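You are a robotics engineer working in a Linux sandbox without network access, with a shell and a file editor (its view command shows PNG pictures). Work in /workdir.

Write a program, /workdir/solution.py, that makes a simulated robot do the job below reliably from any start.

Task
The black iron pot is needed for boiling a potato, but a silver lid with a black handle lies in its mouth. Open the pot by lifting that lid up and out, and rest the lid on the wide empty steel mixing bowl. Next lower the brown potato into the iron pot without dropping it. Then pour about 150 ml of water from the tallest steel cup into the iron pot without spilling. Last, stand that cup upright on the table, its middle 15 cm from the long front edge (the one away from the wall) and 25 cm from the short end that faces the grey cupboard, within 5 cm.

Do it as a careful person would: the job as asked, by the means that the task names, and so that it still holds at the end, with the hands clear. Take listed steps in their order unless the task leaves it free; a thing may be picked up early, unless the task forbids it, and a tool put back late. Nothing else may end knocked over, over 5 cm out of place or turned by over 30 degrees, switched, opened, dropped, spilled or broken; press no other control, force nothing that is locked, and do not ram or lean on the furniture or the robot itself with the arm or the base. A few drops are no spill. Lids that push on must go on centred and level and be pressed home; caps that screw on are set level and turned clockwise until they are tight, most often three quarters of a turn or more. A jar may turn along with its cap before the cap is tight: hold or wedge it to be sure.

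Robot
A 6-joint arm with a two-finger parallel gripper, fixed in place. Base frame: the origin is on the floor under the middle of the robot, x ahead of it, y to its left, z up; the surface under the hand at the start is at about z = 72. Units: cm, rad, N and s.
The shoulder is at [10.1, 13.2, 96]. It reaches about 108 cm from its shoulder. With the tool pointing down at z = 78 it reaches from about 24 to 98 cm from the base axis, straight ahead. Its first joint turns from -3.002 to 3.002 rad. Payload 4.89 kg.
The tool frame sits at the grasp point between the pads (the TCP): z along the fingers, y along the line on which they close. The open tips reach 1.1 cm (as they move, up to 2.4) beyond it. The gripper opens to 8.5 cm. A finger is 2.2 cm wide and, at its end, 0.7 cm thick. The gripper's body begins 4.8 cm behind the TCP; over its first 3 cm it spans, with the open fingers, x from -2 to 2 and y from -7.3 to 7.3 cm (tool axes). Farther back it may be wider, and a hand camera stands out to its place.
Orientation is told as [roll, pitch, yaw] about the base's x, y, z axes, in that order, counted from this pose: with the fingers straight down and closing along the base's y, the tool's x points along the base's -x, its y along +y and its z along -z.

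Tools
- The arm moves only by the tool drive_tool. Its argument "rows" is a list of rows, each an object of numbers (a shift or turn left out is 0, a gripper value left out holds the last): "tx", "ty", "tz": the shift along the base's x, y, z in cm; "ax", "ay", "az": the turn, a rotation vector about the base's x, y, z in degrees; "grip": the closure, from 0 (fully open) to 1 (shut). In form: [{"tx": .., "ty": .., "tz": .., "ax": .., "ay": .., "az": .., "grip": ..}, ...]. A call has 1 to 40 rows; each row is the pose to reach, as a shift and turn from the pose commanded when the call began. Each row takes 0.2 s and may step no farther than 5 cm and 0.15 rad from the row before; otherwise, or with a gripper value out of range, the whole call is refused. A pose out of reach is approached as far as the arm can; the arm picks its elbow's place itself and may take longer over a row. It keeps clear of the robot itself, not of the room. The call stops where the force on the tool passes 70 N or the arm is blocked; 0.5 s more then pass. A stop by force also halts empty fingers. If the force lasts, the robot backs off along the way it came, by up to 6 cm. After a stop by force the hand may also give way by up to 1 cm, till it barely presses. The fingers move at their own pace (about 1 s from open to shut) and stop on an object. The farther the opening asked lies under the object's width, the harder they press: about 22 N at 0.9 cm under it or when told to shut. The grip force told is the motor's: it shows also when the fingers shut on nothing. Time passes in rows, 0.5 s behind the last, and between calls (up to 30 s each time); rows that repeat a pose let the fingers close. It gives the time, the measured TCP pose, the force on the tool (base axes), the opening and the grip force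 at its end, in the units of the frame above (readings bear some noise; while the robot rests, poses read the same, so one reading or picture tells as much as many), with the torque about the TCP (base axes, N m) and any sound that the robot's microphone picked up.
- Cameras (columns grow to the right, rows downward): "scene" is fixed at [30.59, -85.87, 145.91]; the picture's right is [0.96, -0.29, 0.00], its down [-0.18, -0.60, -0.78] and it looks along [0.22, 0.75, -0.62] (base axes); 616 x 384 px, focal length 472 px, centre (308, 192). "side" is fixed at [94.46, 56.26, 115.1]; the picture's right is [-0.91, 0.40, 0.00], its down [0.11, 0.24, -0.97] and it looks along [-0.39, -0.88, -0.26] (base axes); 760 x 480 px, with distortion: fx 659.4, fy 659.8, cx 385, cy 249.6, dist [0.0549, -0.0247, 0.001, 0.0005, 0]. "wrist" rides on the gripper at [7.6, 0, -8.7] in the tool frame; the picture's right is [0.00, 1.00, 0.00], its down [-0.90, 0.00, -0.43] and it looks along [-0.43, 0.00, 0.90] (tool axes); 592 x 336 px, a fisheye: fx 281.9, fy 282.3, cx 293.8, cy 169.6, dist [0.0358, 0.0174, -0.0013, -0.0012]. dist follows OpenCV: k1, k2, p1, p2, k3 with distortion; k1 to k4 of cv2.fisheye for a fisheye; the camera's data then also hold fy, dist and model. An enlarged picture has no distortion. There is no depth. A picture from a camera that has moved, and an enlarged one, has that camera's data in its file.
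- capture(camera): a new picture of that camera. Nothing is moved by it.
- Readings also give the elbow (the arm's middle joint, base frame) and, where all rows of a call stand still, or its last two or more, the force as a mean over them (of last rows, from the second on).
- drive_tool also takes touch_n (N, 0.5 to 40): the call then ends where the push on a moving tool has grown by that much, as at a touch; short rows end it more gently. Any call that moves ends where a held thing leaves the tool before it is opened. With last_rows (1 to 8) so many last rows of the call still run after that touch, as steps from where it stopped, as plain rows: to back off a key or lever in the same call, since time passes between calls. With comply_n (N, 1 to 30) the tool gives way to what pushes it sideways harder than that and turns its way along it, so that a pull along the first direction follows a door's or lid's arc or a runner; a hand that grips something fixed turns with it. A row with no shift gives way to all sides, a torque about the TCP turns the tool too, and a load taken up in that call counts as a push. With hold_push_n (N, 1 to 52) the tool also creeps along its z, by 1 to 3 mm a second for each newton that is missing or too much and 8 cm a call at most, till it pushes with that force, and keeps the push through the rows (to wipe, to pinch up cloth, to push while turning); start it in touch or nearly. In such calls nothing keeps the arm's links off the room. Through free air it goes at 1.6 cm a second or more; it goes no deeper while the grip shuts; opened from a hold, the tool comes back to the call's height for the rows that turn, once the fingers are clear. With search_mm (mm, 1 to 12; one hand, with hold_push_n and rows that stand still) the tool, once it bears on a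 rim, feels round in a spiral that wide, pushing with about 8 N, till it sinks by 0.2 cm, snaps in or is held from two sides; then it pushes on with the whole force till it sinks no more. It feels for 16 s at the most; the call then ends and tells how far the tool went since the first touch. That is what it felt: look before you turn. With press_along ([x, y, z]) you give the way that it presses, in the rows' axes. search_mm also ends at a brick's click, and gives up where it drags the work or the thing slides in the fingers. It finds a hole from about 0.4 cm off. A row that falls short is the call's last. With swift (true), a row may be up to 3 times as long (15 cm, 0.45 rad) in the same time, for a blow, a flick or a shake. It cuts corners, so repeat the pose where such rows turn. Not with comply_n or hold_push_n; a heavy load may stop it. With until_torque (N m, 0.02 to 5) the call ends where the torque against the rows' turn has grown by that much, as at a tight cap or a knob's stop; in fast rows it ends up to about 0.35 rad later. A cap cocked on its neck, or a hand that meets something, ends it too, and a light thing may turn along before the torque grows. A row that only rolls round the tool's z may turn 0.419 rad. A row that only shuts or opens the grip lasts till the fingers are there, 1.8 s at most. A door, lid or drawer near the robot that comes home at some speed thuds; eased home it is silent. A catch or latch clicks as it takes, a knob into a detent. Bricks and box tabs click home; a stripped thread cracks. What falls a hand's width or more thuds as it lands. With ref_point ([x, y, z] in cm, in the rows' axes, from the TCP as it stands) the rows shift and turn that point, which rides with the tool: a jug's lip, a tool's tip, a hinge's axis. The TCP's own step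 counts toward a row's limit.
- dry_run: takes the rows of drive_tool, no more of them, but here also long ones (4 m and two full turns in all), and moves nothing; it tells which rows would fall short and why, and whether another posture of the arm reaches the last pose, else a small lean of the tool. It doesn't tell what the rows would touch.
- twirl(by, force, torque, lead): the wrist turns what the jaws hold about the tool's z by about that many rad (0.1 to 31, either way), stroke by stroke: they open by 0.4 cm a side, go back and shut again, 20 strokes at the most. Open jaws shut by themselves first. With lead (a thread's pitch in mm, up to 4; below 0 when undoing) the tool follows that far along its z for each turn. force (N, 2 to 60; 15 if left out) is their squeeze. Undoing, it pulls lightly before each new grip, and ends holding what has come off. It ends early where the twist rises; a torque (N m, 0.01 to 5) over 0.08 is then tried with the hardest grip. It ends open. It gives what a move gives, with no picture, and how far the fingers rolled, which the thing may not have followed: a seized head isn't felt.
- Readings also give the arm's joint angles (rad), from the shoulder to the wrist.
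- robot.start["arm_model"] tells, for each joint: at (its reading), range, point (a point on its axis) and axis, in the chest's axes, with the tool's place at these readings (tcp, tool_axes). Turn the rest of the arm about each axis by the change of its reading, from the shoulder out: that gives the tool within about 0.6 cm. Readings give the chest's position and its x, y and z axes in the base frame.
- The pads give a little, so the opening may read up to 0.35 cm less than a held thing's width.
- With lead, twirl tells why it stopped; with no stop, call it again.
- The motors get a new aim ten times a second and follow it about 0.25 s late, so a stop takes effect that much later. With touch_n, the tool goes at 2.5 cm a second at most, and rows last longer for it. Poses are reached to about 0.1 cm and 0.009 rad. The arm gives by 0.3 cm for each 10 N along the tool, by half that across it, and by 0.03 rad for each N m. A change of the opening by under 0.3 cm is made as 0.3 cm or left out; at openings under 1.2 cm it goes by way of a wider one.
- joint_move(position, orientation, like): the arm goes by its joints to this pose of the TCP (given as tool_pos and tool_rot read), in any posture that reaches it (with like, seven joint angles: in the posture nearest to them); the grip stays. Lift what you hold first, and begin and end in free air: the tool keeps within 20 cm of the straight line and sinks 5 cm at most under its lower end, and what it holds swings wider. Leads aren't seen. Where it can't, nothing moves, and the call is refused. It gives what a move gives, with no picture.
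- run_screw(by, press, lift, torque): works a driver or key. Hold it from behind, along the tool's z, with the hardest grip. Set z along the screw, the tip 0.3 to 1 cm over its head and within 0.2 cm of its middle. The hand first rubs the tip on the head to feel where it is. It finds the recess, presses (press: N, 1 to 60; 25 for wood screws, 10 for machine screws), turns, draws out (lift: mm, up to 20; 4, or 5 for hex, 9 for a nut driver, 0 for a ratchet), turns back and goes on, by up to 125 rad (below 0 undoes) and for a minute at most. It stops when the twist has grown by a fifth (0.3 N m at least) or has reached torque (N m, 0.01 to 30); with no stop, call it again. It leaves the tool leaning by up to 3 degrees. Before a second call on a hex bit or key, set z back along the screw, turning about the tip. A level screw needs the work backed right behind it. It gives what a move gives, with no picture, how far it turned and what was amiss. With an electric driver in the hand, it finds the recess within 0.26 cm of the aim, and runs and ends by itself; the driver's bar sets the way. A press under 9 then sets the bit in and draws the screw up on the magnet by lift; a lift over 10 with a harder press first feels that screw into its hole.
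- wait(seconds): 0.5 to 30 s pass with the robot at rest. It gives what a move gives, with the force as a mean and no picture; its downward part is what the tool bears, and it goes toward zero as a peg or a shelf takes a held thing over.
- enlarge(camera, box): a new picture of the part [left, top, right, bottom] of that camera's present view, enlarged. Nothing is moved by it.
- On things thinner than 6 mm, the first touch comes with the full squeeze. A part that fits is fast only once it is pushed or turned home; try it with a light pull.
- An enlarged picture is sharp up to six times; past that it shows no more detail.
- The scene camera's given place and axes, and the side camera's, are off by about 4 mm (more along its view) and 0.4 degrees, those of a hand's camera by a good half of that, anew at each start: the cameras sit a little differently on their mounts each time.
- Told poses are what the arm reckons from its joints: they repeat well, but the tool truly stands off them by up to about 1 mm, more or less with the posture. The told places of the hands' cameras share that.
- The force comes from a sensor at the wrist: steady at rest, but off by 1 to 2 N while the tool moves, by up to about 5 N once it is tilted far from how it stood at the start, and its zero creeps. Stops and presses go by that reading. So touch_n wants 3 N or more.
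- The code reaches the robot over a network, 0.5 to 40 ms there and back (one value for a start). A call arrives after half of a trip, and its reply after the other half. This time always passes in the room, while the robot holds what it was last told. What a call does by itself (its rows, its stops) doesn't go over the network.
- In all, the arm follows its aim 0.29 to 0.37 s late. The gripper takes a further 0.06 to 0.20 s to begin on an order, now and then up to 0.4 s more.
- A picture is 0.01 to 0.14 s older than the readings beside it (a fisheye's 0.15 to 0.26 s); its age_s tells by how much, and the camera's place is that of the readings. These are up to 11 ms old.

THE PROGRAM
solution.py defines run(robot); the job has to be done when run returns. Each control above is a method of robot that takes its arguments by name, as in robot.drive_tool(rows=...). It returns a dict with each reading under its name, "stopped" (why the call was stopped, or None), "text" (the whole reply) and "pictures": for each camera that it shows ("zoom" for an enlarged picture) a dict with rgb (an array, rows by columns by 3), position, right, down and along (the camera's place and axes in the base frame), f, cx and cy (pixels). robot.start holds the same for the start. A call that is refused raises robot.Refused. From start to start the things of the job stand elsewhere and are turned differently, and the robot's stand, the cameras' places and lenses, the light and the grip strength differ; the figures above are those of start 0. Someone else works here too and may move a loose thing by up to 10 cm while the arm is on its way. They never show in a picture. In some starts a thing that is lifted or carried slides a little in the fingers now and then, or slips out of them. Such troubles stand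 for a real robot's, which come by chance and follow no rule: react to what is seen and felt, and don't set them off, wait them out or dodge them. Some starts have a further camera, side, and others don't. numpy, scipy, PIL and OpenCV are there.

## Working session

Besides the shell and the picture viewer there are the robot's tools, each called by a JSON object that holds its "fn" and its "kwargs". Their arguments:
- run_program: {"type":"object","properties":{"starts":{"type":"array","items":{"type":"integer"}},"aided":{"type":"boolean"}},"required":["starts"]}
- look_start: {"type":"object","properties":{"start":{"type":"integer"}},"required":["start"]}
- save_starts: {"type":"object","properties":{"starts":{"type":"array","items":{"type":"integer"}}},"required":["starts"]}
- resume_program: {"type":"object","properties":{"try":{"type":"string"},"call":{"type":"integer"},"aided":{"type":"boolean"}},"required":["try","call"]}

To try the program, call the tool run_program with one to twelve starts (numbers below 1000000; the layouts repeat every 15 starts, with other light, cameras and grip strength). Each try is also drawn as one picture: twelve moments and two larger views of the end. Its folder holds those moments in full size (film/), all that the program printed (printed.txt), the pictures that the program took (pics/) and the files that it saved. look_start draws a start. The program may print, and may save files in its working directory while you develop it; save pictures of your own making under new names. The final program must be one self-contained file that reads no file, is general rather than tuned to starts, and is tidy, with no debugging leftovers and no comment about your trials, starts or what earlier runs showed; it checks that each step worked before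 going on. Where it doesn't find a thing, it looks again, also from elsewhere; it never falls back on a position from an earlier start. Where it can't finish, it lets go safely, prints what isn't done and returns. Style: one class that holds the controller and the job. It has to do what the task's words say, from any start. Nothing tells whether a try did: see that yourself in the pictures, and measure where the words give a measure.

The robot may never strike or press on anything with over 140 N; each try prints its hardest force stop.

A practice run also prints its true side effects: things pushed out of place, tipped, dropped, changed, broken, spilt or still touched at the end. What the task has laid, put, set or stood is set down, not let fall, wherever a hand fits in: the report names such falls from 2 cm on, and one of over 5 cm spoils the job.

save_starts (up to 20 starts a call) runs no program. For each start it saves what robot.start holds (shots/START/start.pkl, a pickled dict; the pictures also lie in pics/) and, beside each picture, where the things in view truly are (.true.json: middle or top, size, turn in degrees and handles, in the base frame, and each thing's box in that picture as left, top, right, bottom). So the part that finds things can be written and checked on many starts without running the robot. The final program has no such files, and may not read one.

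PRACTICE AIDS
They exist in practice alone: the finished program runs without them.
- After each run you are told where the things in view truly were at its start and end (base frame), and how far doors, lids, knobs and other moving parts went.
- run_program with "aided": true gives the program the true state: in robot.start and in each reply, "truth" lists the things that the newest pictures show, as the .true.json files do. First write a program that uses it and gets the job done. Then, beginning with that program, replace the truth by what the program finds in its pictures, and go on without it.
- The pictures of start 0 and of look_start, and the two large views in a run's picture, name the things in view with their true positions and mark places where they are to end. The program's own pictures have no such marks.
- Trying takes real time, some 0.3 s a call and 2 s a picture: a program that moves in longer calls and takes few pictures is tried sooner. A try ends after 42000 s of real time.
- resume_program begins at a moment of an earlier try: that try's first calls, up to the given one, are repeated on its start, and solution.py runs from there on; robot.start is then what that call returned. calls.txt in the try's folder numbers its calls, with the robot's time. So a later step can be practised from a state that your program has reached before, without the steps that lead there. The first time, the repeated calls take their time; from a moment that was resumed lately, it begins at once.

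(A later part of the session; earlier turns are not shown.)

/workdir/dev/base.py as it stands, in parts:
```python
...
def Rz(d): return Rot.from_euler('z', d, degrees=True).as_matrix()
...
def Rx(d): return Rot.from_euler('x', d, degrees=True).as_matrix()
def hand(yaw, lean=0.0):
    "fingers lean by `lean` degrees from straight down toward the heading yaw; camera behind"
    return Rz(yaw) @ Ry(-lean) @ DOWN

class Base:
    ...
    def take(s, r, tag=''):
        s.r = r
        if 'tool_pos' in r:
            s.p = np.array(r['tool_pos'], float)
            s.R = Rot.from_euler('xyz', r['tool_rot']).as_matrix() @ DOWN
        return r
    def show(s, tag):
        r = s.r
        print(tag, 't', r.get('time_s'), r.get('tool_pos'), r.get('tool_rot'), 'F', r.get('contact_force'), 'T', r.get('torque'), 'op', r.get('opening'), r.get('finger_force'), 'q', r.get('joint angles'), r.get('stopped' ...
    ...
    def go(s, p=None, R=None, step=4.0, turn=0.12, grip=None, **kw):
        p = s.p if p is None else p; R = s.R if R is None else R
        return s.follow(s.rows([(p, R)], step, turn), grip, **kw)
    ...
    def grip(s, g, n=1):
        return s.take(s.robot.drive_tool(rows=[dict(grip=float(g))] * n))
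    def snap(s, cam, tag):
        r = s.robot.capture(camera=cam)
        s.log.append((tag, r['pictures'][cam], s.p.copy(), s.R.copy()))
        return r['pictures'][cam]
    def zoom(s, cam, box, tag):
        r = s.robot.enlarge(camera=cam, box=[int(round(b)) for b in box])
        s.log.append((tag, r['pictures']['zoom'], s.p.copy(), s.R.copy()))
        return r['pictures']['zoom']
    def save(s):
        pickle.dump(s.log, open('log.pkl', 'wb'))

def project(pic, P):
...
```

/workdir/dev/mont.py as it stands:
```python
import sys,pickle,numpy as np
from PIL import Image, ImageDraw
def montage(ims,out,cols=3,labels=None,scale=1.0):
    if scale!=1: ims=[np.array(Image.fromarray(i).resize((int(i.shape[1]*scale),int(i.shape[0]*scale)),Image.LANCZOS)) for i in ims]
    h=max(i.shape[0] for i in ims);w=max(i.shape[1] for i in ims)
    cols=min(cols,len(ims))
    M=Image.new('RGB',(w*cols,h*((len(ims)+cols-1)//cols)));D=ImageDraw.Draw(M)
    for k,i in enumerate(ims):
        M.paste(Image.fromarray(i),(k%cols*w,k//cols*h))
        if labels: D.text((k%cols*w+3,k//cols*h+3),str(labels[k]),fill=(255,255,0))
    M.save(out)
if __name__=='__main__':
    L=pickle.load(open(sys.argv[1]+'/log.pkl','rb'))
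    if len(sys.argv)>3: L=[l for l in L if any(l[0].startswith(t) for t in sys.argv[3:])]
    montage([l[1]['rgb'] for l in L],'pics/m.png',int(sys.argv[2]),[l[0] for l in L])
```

View /workdir/pics/m.png

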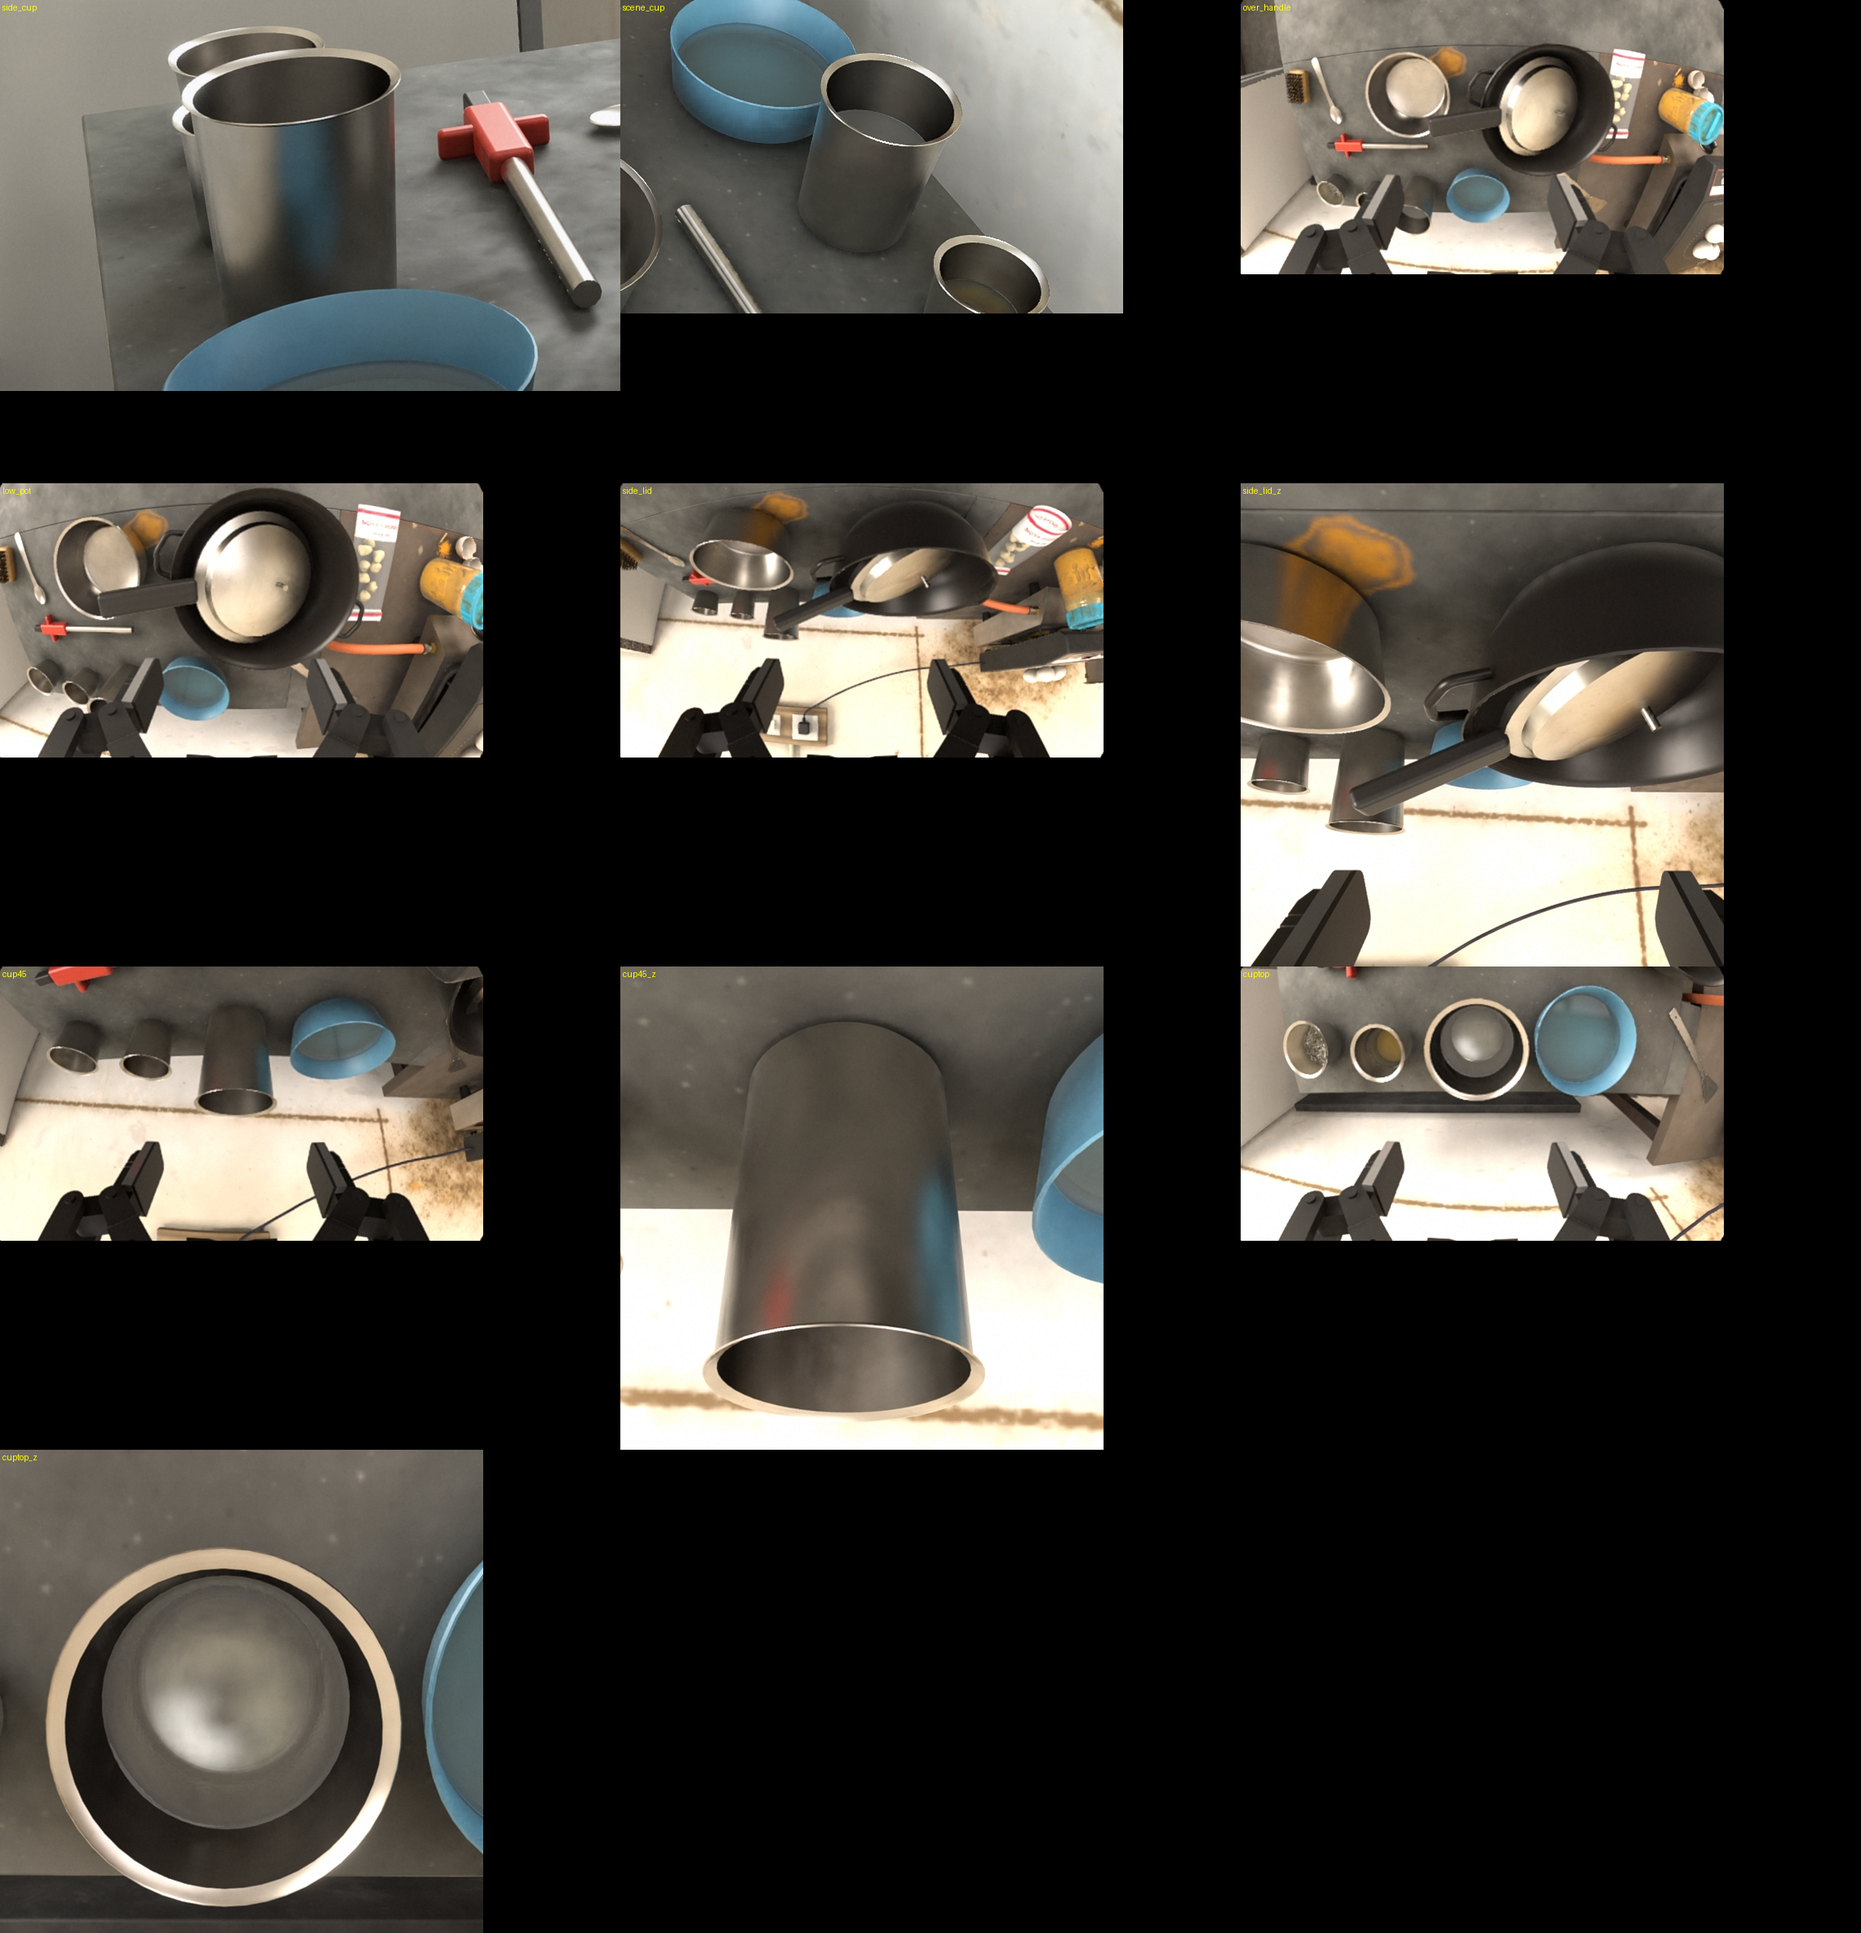

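```bash
cd /workdir; cat >> dev/base.py <<'E'

def rays(pic, uv):
    uv = np.asarray(uv, float)
    a = (uv[..., 0] - pic['cx']) / pic['f']; b = (uv[..., 1] - pic['cy']) / pic.get('fy', pic['f'])
    m = pic.get('model'); c = np.ones_like(a)
    if m == 'fisheye':
        td = np.hypot(a, b) + 1e-12; t = td.copy(); k = pic['dist']
        for _ in range(12): t = td / (1 + k[0]*t**2 + k[1]*t**4 + k[2]*t**6 + k[3]*t**8)
        a, b, c = a / td * np.sin(t), b / td * np.sin(t), np.cos(t)
    d = a[..., None] * np.asarray(pic['right']) + b[..., None] * np.asarray(pic['down']) + c[..., None] * np.asarray(pic['along'])
    return d / np.linalg.norm(d, axis=-1, keepdims=True)
def on_plane(pic, uv, z, axis=2):
    d = rays(pic, uv); o = np.asarray(pic['position'])
    return o + d * ((z - o[axis]) / d[..., axis])[..., None]
E
cat > dev/meas1.py <<'E'
exec(open('dev/base.py').read())
from PIL import Image
L={l[0]:l[1] for l in pickle.load(open('runs/002_start0/log.pkl','rb'))}
def ortho(pic,o,ex,ey,w,h,s):
    U,V=np.meshgrid(np.arange(int(w*s))/s,np.arange(int(h*s))/s)
    P=np.array(o)+U[...,None]*np.array(ex)+V[...,None]*np.array(ey)
    uv=project(pic,P).astype(np.float32)
    im=cv2.remap(pic['rgb'],uv[...,0],uv[...,1],cv2.INTER_CUBIC)
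    im=(255*(im/255.)**0.6).astype(np.uint8)
    for i in range(int(w)+1): cv2.line(im,(int(i*s),0),(int(i*s),6 if i%5 else 16),(255,0,0))
    for i in range(int(h)+1): cv2.line(im,(0,int(i*s)),(6 if i%5 else 16,int(i*s)),(255,0,0))
    return im
if __name__=='__main__':
    a=ortho(L['side_lid_z'],[65.8,-27,90],[0,1,0],[0,0,-1],32,19,35)
    b=ortho(L['cup45_z'],[86,-37,85],[0,1,0],[0,0,-1],12,15,44)
    M=np.zeros((665,a.shape[1]+b.shape[1],3),np.uint8);M[:a.shape[0],:a.shape[1]]=a;M[:b.shape[0],a.shape[1]:]=b
    Image.fromarray(M).save('pics/m.png')
    pic=L['cuptop_z']; g=pic['rgb'].astype(float).mean(2)
    th=np.linspace(0,2*np.pi,90,endpoint=False)
    def fit(c,r,z,sign,w=0.25):
        for it in range(3):
            rr=r+np.linspace(-w,w,51)
            P=np.stack([c[0]+rr[None]*np.cos(th)[:,None],c[1]+rr[None]*np.sin(th)[:,None],np.full((90,51),z)],-1)
            uv=project(pic,P).astype(np.float32)
            I=cv2.remap(cv2.GaussianBlur(g,(0,0),1).astype(np.float32),uv[...,0],uv[...,1],cv2.INTER_LINEAR)
            k=np.argmax(sign*np.gradient(I,axis=1),1); q=P[np.arange(90),k,:2]
            A=np.c_[2*q,np.ones(90)]; s=np.linalg.lstsq(A,(q**2).sum(1),rcond=None)[0]
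            c=s[:2]; r=np.sqrt(s[2]+c@c)
        return c,r,np.std(np.linalg.norm(q-c,axis=1))
    print(on_plane(pic,[[275,338]],83.2))
    c0=on_plane(pic,[275,338],83.2)[:2]
    print('outer',fit(c0,4.3,83.2,-1)); print('inner',fit(c0,3.85,83.0,1))
    for z in (77,78,79,80):
        c0=on_plane(pic,[276,309],z)[:2]; r0=np.linalg.norm(on_plane(pic,[276+151,309],z)[:2]-c0)
        print('water',z,fit(c0,r0,z,-1))
    # silhouettes
    pic=L['cup45_z']
    for z in np.arange(72.2,83.1,1.0):
        yy=np.linspace(-36,-26,501);P=np.c_[np.full(501,85.5),yy,np.full(501,z)]
        uv=project(pic,P).astype(np.float32)[None]
        I=cv2.remap(pic['rgb'].astype(np.float32).mean(2),uv[...,0],uv[...,1],cv2.INTER_LINEAR)[0]
        d=np.gradient(np.convolve(I,np.ones(3)/3,'same'));print(z,yy[30+np.argmin(d[30:110])],yy[390+np.argmax(d[390:470])])
E
python3 dev/meas1.py
```

```text
[[ 85.73880495 -31.37537601  83.2       ]]
outer (array([ 85.81463264, -31.40247501]), np.float64(4.323514763256485), np.float64(0.13193544962247344))
inner (array([ 86.0726499 , -31.40972745]), np.float64(3.7342875832357976), np.float64(0.07281213514614655))
water 77 (array([ 86.46797197, -31.47851493]), np.float64(3.7903785716383274), np.float64(0.007510214456364932))
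water 78 (array([ 86.29643951, -31.45717464]), np.float64(3.6298340685383965), np.float64(0.0068743844702778036))
water 79 (array([ 86.12545429, -31.43586029]), np.float64(3.4704880256527715), np.float64(0.0065203612234750775))
water 80 (array([ 85.95356599, -31.4155475 ]), np.float64(3.310429789804886), np.float64(0.005747645669494765))
72.2 -34.5 -27.92
73.2 -34.96 -28.14
74.2 -34.68 -27.48
75.2 -34.76 -28.12
76.2 -34.86 -28.06
77.2 -34.92 -28.0
78.2 -35.04 -27.939999999999998
79.2 -35.08 -27.88
80.2 -35.12 -27.84
81.2 -35.18 -27.78
82.2 -34.5 -27.72
```

View /workdir/pics/m.png

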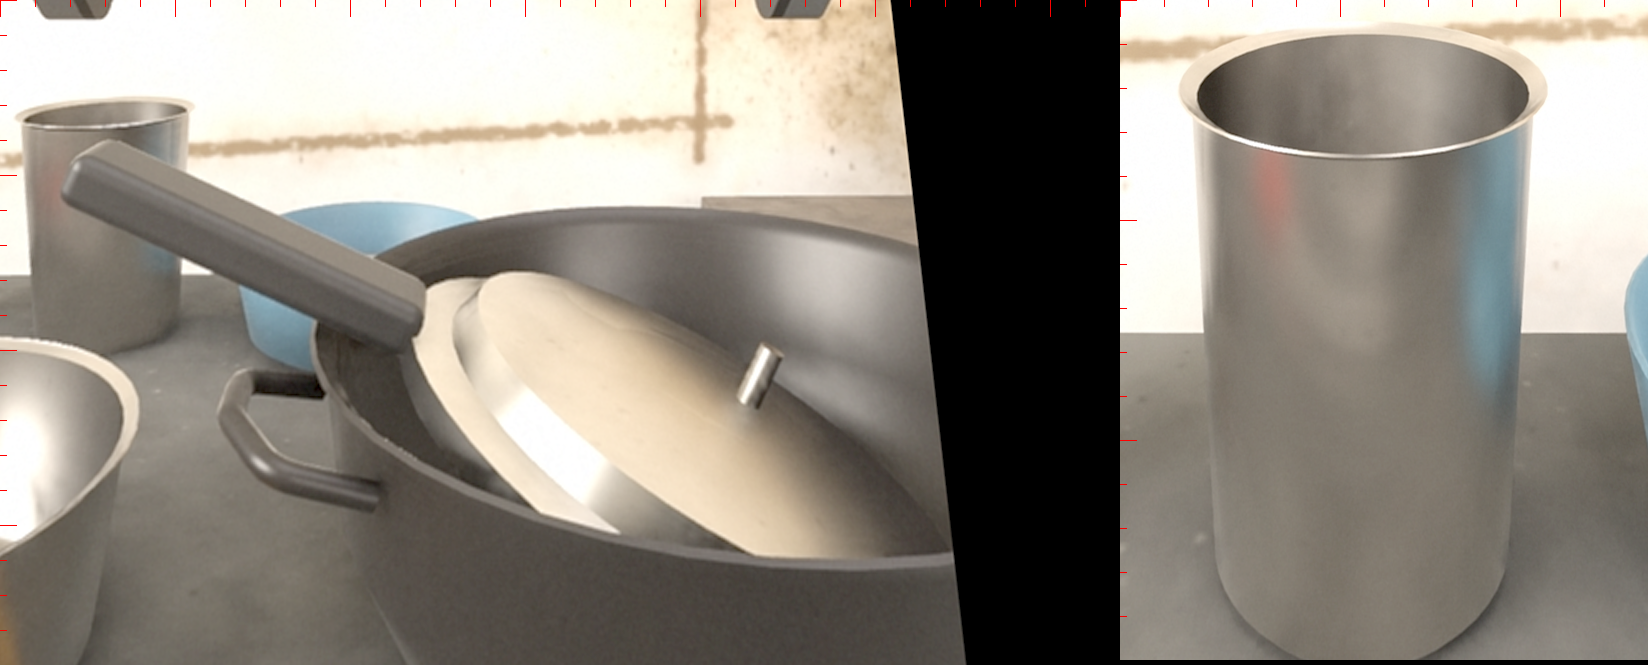

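```bash
cd /workdir; cat > dev/aid.py <<'E'
class Aid(Base):
    def truth(s, name, cam='scene', tag=None):
        r = s.robot.capture(camera=cam)
        if tag: s.log.append((tag, r['pictures'][cam], s.p.copy(), s.R.copy()))
        s.tr = r['truth']
        T = r['truth']['things'] if isinstance(r['truth'], dict) else r['truth']
        s.T = {t['name']: t for t in T}
        t = s.T.get(name); print('   truth', {k: v for k, v in (t or {}).items() if k != 'box'})
        return t
    def weigh(s, tag, sec=1.0):
        r = s.take(s.robot.wait(seconds=sec))
        print('   weigh', tag, r['time_s'], r['mean force'], r['torque'], 'op', r['opening'], r['finger_force'])
        return np.array(r['mean force'])
    def zoom_at(s, cam, P, half, tag, pic=None):
        pic = pic or s.robot.start['pictures'][cam]
        u = project(pic, P); h, w = pic['rgb'].shape[:2]
        return s.zoom(cam, [max(0,u[0]-half), max(0,u[1]-half*.7), min(w,u[0]+half), min(h,u[1]+half*.7)], tag)
def frame(z, x):
    z = np.array(z, float); z /= np.linalg.norm(z); x = np.array(x, float); x -= z * (x @ z); x /= np.linalg.norm(x)
    return np.c_[x, np.cross(z, x), z]
E
cat > dev/ex2.py <<'E'
def run(robot):
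    b = Aid(robot)
    lid = b.truth('small cooker lid'); bowl = b.T['steel mixing bowl']
    t = np.radians(25); a = np.array([0, -np.cos(t), np.sin(t)]); n = np.array([0, np.sin(t), np.cos(t)])
    c = np.array(lid['centre']) - 5.35 * a - 2.2 * n
    g = c + 11.5 * a + 1.3 * n
    R = frame([0, 0, -1], [0, -1, 0])
    tcp = g - R[:, 2] * 0.9
    b.go(tcp + [0, 0, 12], R, grip=0.4); b.show('above'); b.snap('wrist', 'above'); b.weigh('empty')
    b.go(tcp, R, step=1.5, touch_n=8); b.show('at'); b.snap('wrist', 'at'); b.weigh('at')
    b.grip(1.0); b.show('closed'); print(b.r['text']); b.weigh('closed')
    b.zoom_at('side', g, 90, 'closed'); b.zoom_at('scene', g, 70, 'closed')
    b.go(tcp + [0, 0, 3], R, step=0.5); b.show('lift3'); b.weigh('lift'); b.truth('small cooker lid')
    b.go(tcp + [0, 0, 12], R, step=1.5); b.show('lift'); b.weigh('lift'); b.truth('small cooker lid', tag='lift')
    b.snap('wrist', 'held'); b.snap('side', 'held')
    Q = Rx(25); R2 = Q @ R; off = Q @ (c - tcp)
    tgt = np.array([bowl['centre'][0], bowl['centre'][1], 78.2]) - off
    b.go(tcp + [0, 0, 10], R2, turn=0.06); b.show('flat'); b.weigh('flat'); b.truth('small cooker lid', tag='flat')
    b.zoom_at('side', b.p + off, 120, 'flat')
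    b.go(tgt + [0, 0, 8], R2, step=2.5); b.show('over'); b.weigh('over'); b.truth('small cooker lid', tag='over'); b.snap('wrist', 'over')
    b.go(tgt + [0, 0, -2], R2, step=0.4, touch_n=4); b.show('down'); print(tgt); b.weigh('down'); b.truth('small cooker lid', tag='down')
    b.zoom_at('side', tgt + off, 90, 'down')
    b.grip(0.4); b.show('open'); b.truth('small cooker lid')
    b.go(b.p - R2[:, 2] * 8, step=2); b.show('back'); b.truth('small cooker lid', tag='back'); b.snap('wrist', 'back')
    b.zoom_at('side', tgt + off, 90, 'back')
    b.go([70, -6.5, 102], hand(0)); b.snap('wrist', 'pot')
    b.save()
E
cat dev/base.py dev/aid.py dev/ex2.py > solution.py
```

```text
(no output)
```

{"fn": "run_program", "kwargs": {"starts": [0], "aided": true}}

```text
start 0: the program ran to its end; ended at 43 s after 39 calls; force stops 0; side effects: none; picture: runs/003_start0/film.png
truly, at the start (base frame, cm): small cooker lid middle [65.8, -11.1, 80.4], turned -90.0 degrees; steel mixing bowl middle [63.4, -29.7, 75.1], turned -2.0 degrees; potato middle [41.7, -38.3, 74.6], turned 91.0 degrees; black iron pot middle [65.8, -6.5, 76.4], turned -90.0 degrees; steel water cup middle [86.0, -31.0, 77.6], turned -90.0 degrees; cooking table top [58.5, 13.4, 72.0], turned -90.0 degrees; soya chunk middle [61.3, 9.1, 72.9], turned -148.0 degrees; open soya chunk packet middle [63.5, 10.4, 73.4]; soya chunk middle [63.9, 9.6, 72.8], turned 108.0 degrees; soya chunk middle [59.7, 9.9, 72.7], turned -88.0 degrees; soya chunk middle [65.7, 9.8, 72.9], turned 11.0 degrees; soya chunk middle [61.9, 11.8, 72.8], turned -171.0 degrees; soya chunk middle [63.9, 11.7, 72.7], turned 52.0 degrees; blue jar lid middle [64.8, 26.1, 83.8], turned -90.0 degrees; soya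 chunk middle [68.8, 10.5, 73.0], turned -77.0 degrees; soya chunk middle [67.1, 11.5, 72.8], turned -47.0 degrees
truly, at the end (base frame, cm): small cooker lid middle [63.4, -34.9, 80.4], turned -90.0 degrees; steel mixing bowl middle [63.4, -30.5, 75.1], turned -2.0 degrees; potato middle [41.7, -38.3, 74.6], turned 91.0 degrees; black iron pot middle [65.8, -6.5, 76.4], turned -90.0 degrees; steel water cup middle [86.0, -31.0, 77.6], turned -90.0 degrees; cooking table top [58.5, 13.4, 72.0], turned -90.0 degrees; soya chunk middle [65.7, 9.8, 72.9], turned 11.0 degrees; soya chunk middle [68.8, 10.5, 73.0], turned -77.0 degrees; open soya chunk packet middle [63.5, 10.4, 73.4]; soya chunk middle [63.9, 9.6, 72.8], turned 108.0 degrees; soya chunk middle [61.3, 9.1, 72.9], turned -148.0 degrees; soya chunk middle [67.1, 11.5, 72.8], turned -47.0 degrees; bowl of soapy water middle [86.0, -18.0, 74.3], turned -90.0 degrees; soya chunk middle [63.9, 11.7, 72.7], turned 52.0 degrees; soya chunk middle [59.7, 9.9, 72.7], turned -88.0 degrees; soya chunk middle [61.9, 11.8, 72.8], turned -171.0 degrees
truly, parts that move: lighter plunger slides from 0 (shut) to 12 (open) mm: -0 at the start, -0 to -0 on the way, -0 at the end
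re': [65.9, -11.3, 82.3], 'size': [28.3, 17.6, 4.4], 'yaw': -90.0, 'tilt': 35, 'foot_top_z': [72.4, 92.3]}
lift t 20.4 [65.77, -17.08, 95.11] [0.0, 0.003, 1.578] F [-0.8, -0.2, -2.9] T [-0.13, -0.12, 0.0] op 2.79 22.2 q [-0.494, 0.363, 0.0, 1.641, 2.005, 1.574, -2.072] None
   weigh lift 21.9 [-0.71, -0.08, -2.66] [-0.16, -0.14, 0.0] op 2.79 21.8
   truth {'name': 'small cooker lid', 'centre': [65.7, -12.7, 89.0], 'size': [28.3, 17.6, 4.4], 'yaw': -90.0, 'tilt': 62, 'foot_top_z': [75.5, 102.6]}
flat t 24.4 [65.8, -17.06, 93.09] [0.005, -0.438, 1.566] F [-0.2, -1.2, -2.2] T [-0.2, -0.05, 0.0] op 2.79 22.2 q [-0.634, 0.466, 0.0, 1.532, 1.726, 1.223, -2.248] None
   weigh flat 25.9 [-0.23, -1.23, -2.01] [-0.18, -0.02, 0.01] op 2.79 21.8
   truth {'name': 'small cooker lid', 'centre': [65.8, -10.5, 89.5], 'size': [28.3, 17.6, 4.4], 'yaw': -90.0, 'tilt': 36, 'foot_top_z': [79.3, 99.7]}
over t 28.8 [63.38, -41.57, 88.28] [-0.003, -0.437, 1.571] F [0.4, 0.3, -0.6] T [0.07, -0.03, -0.02] op 2.79 22.0 q [-0.909, 0.771, 0.0, 1.133, 1.553, 1.306, -2.525] None
   weigh over 30.3 [0.26, -0.14, -0.35] [0.11, -0.03, -0.01] op 2.79 21.1
   truth {'name': 'small cooker lid', 'centre': [63.4, -34.6, 85.8], 'size': [28.3, 17.6, 4.4], 'yaw': -90.0, 'tilt': 25, 'foot_top_z': [77.9, 93.7]}
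down t 35.2 [63.38, -41.59, 80.41] [-0.002, -0.426, 1.569] F [-0.1, -1.0, 2.4] T [-0.08, -0.11, 0.03] op 2.79 22.1 q [-0.908, 0.848, 0.0, 1.208, 1.714, 1.312, -2.522] stopped in row 22: the force on the tool changed by as much as was asked; the commanded pose now lies on the row's line, as far along as the tool got
[ 63.4        -41.58035644  80.31567701]
   weigh down 36.8 [-0.07, -0.45, 1.55] [-0.13, -0.13, 0.05] op 2.79 22.0
   truth {'name': 'small cooker lid', 'centre': [63.4, -34.9, 80.5], 'size': [28.3, 17.6, 4.4], 'yaw': -90.0, 'tilt': 0, 'foot_top_z': [78.2, 82.7]}
open t 38.0 [63.38, -41.59, 80.41] [0.0, -0.438, 1.571] F [-0.1, -0.7, 1.4] T [-0.02, -0.05, 0.01] op 5.16 0.0 q [-0.909, 0.853, 0.0, 1.197, 1.698, 1.307, -2.525] None
   truth {'name': 'small cooker lid', 'centre': [63.4, -34.9, 80.4], 'size': [28.3, 17.6, 4.4], 'yaw': -90.0, 'tilt': 0, 'foot_top_z': [78.2, 82.6]}
back t 39.5 [63.42, -44.93, 87.65] [0.0, -0.436, 1.57] F [0.4, -0.8, -0.4] T [0.1, 0.01, 0.01] op 5.16 0.1 q [-0.934, 0.838, 0.0, 1.025, 1.504, 1.316, -2.552] None
   truth {'name': 'small cooker lid', 'centre': [63.4, -34.9, 80.4], 'size': [28.3, 17.6, 4.4], 'yaw': -90.0, 'tilt': 0, 'foot_top_z': [78.2, 82.6]}
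```

```bash
cd /workdir; head -c 3000 runs/003_start0/printed.txt; python3 dev/mont.py runs/003_start0 4; python3 -c "
from PIL import Image
i=Image.open('pics/m.png');i.resize((i.width*6//10,i.height*6//10),Image.LANCZOS).save('pics/m.png')"
```

```text
   truth {'name': 'small cooker lid', 'centre': [65.8, -11.1, 80.4], 'size': [28.3, 17.6, 4.4], 'yaw': -90.0, 'tilt': 25, 'foot_top_z': [72.4, 88.4]}
above t 3.5 [65.81, -17.09, 95.09] [0.002, -0.005, 1.569] F [-0.7, 1.0, 0.5] T [-0.14, -0.1, 0.02] op 5.13 0.1 q [-0.497, 0.367, 0.0, 1.635, 1.997, 1.567, -2.066] None
   weigh empty 5.0 [-0.62, 0.85, 0.85] [-0.12, -0.09, 0.01] op 5.13 0.1
at t 10.5 [65.81, -17.05, 83.13] [-0.002, 0.005, 1.569] F [0.1, 0.8, 0.8] T [-0.1, 0.02, 0.01] op 5.13 0.0 q [-0.494, 0.517, 0.0, 1.766, 2.29, 1.574, -2.061] None
   weigh at 12.0 [-0.12, 0.79, 0.98] [-0.14, 0.01, 0.02] op 5.13 0.1
closed t 13.5 [65.81, -17.05, 83.12] [-0.002, 0.005, 1.569] F [-0.2, 1.0, 1.3] T [-0.14, 0.02, 0.03] op 2.79 22.2 q [-0.494, 0.518, 0.0, 1.766, 2.288, 1.574, -2.061] None
time_s: 13.5
tool_pos: [65.81, -17.05, 83.12]
tool_rot: [-0.002, 0.005, 1.569]
contact_force: [-0.2, 1.0, 1.3]
mean force: [-0.21, 0.82, 1.05]
torque: [-0.14, 0.02, 0.03]
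opening: 2.79
finger_force: 22.2
joint angles: [-0.494, 0.518, 0.0, 1.766, 2.288, 1.574, -2.061]
elbow: [24.91, -9.29, 132.89]
joints allow a turn about the tool's z of: [5.061, -0.873]
chest position: [-0.0, -0.0, 95.99]
chest axes: [[1.0, 0.0, 0.0], [0.0, 1.0, 0.0], [0.0, 0.0, 1.0]]
   weigh closed 15.0 [-0.2, 0.84, 1.07] [-0.04, -0.02, 0.05] op 2.79 21.4
lift3 t 16.9 [65.86, -16.99, 86.05] [0.002, -0.002, 1.569] F [-0.6, -0.1, -3.1] T [-0.18, -0.11, -0.01] op 2.79 22.1 q [-0.494, 0.475, 0.0, 1.74, 2.213, 1.571, -2.063] None
   weigh lift 18.4 [-0.46, 0.16, -2.84] [-0.17, -0.05, -0.01] op 2.79 21.9
   truth {'name': 'small cooker lid', 'centre': [65.9, -11.3, 82.3], 'size': [28.3, 17.6, 4.4], 'yaw': -90.0, 'tilt': 35, 'foot_top_z': [72.4, 92.3]}
lift t 20.4 [65.77, -17.08, 95.11] [0.0, 0.003, 1.578] F [-0.8, -0.2, -2.9] T [-0.13, -0.12, 0.0] op 2.79 22.2 q [-0.494, 0.363, 0.0, 1.641, 2.005, 1.574, -2.072] None
   weigh lift 21.9 [-0.71, -0.08, -2.66] [-0.16, -0.14, 0.0] op 2.79 21.8
   truth {'name': 'small cooker lid', 'centre': [65.7, -12.7, 89.0], 'size': [28.3, 17.6, 4.4], 'yaw': -90.0, 'tilt': 62, 'foot_top_z': [75.5, 102.6]}
flat t 24.4 [65.8, -17.06, 93.09] [0.005, -0.438, 1.566] F [-0.2, -1.2, -2.2] T [-0.2, -0.05, 0.0] op 2.79 22.2 q [-0.634, 0.466, 0.0, 1.532, 1.726, 1.223, -2.248] None
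   weigh flat 25.9 [-0.23, -1.23, -2.01] [-0.18, -0.02, 0.01] op 2.79 21.8
   truth {'name': 'small cooker lid', 'centre': [65.8, -10.5, 89.5], 'size': [28.3, 17.6, 4.4], 'yaw': -90.0, 'tilt': 36, 'foot_top_z': [79.3, 99.7]}
over t 28.8 [63.38, -41.57, 88.28] [-0.003, -0.437, 1.571] F [0.4, 0.3, -0.6] T [0.07, -0.03, -0.02] op 2.79 22.0 q [-0.909, 0.771, 0.0, 1.133, 1.553, 1.306, -2.525] None
   weigh over 30.3 [0.26, -0.14, -0.35] [0.11, -0.03, -0.01] op 2.79 21.1
   truth {'name': 'small cooker lid', 'centre': [63.4, -34.6, 85.8], 'size': [28.3, 17.6, 4.4], 'yaw': -90.0, 'tilt': 25, 'foot_top_z': [77.9, 93.7]}
down t 35.2 [63.38, -41.59, 80.41] [-0.002, -0.426, 1.569] F [-0.1, -1.0, 2.4] T [-0.08, -0.11, 
```

View /workdir/pics/m.png

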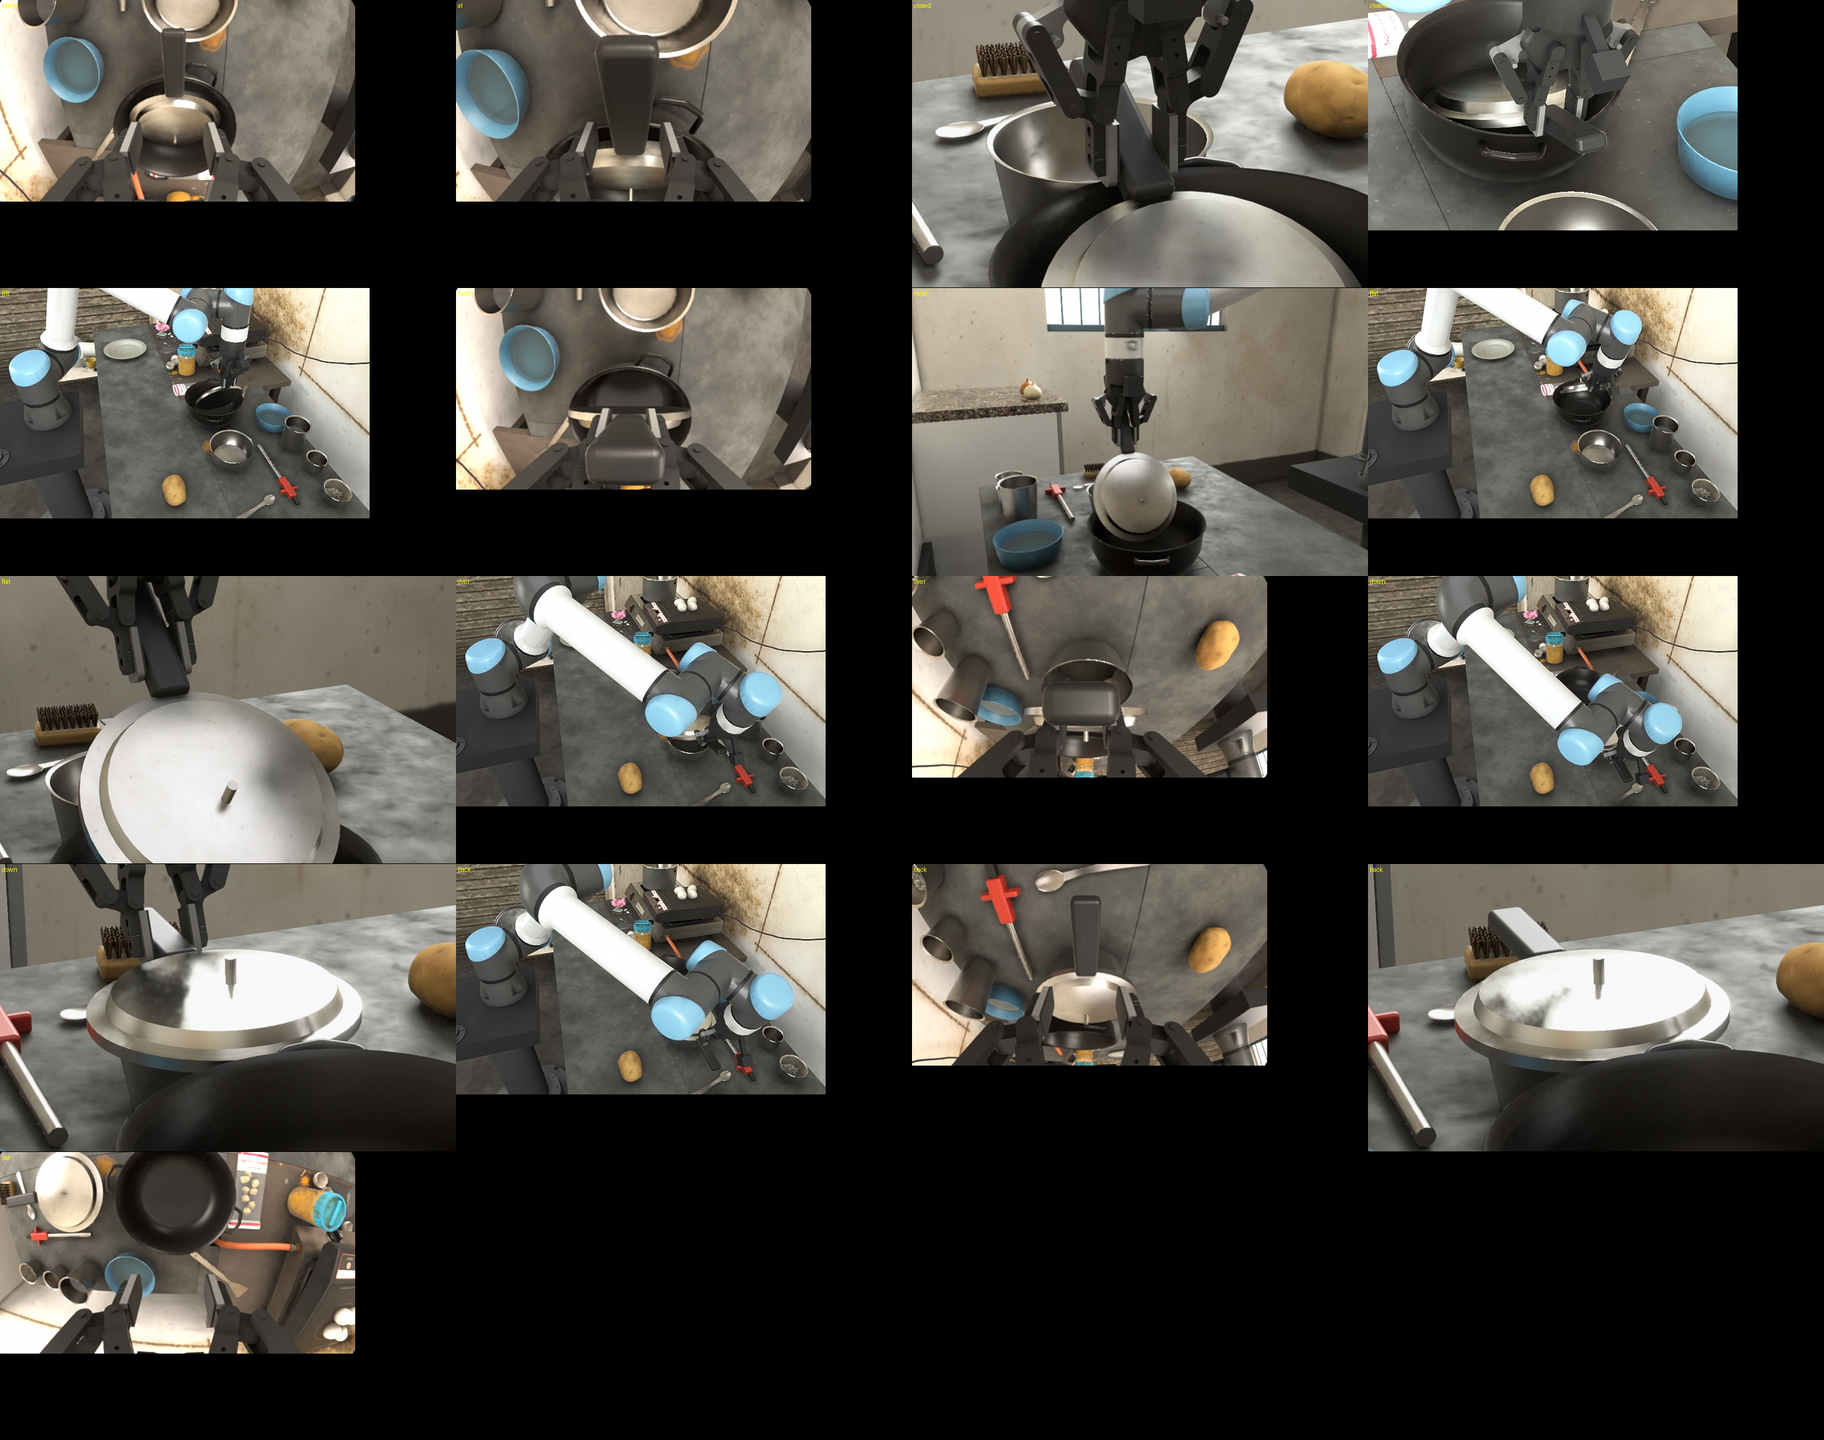

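```bash
cd /workdir; cat > dev/ex3.py <<'E'
def run(robot):
    b = Aid(robot)
    gam, s_, aa = {60.82: (28, 1.2, 11.0), 58.18: (28, 0.6, 13.0), 33.02: (33, 1.2, 11.0), 50.09: (24, 1.2, 12.5)}[robot.start['tool_pos'][0]]
    print('variant', gam, s_, aa)
    lid = b.truth('small cooker lid'); bowl = b.T['steel mixing bowl']
    t = np.radians(25); a = np.array([0, -np.cos(t), np.sin(t)]); n = np.array([0, np.sin(t), np.cos(t)])
    c = np.array(lid['centre']) - 5.35 * a - 2.2 * n
    g = c + aa * a + 1.3 * n
    gm = np.radians(gam)
    R = frame(-np.cos(gm) * a - np.sin(gm) * n, n)
    tcp = g - R[:, 2] * s_
    b.go([62, -18, 104], hand(-90))
    b.go(tcp + 7 * n, R, grip=0.4); b.show('above'); b.snap('wrist', 'above'); b.weigh('empty')
    b.go(tcp, R, step=1.5, touch_n=5); b.show('at'); print(tcp); b.weigh('at')
    b.grip(1.0); b.show('closed'); b.weigh('closed'); b.snap('wrist', 'closed');  b.truth('small cooker lid')
    b.zoom_at('side', g + [0, -2, 2], 70, 'closed'); b.zoom_at('scene', g + [0, -2, 2], 50, 'closed')
    b.go(tcp + [0, 0, 13], R, step=1.5); b.show('lift'); b.weigh('lift'); b.truth('small cooker lid')
    b.snap('wrist', 'held')
    Q = Rx(25); R2 = Q @ R; off = Q @ (c - tcp)
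    b.go(tcp + [0, 0, 10], R2, turn=0.06); b.show('flat'); b.weigh('flat'); b.truth('small cooker lid')
    b.snap('wrist', 'flat')
    b.zoom_at('side', b.p, 90, 'flat');b.zoom_at('scene', b.p, 60, 'flat')
    b.weigh('flat', 10); b.truth('small cooker lid')
    Q = Rz(-35); R2 = Q @ R2; off = Q @ off
    tgt = np.array([bowl['centre'][0], bowl['centre'][1], 78.2]) - off
    b.go(tgt + [0, 0, 10], R2, step=2.5); b.show('over'); b.weigh('over'); b.truth('small cooker lid')
    b.go(tgt + [0, 0, -2], R2, step=0.4, touch_n=4); b.show('down'); print(tgt); b.weigh('down'); b.truth('small cooker lid', tag='down')
    b.grip(0.4); b.show('open'); b.truth('small cooker lid')
    b.go(b.p + [0, 0, 8], step=2); b.show('back'); b.truth('small cooker lid')
    b.save()
E
cat dev/base.py dev/aid.py dev/ex3.py > solution.py
```

```text
(no output)
```

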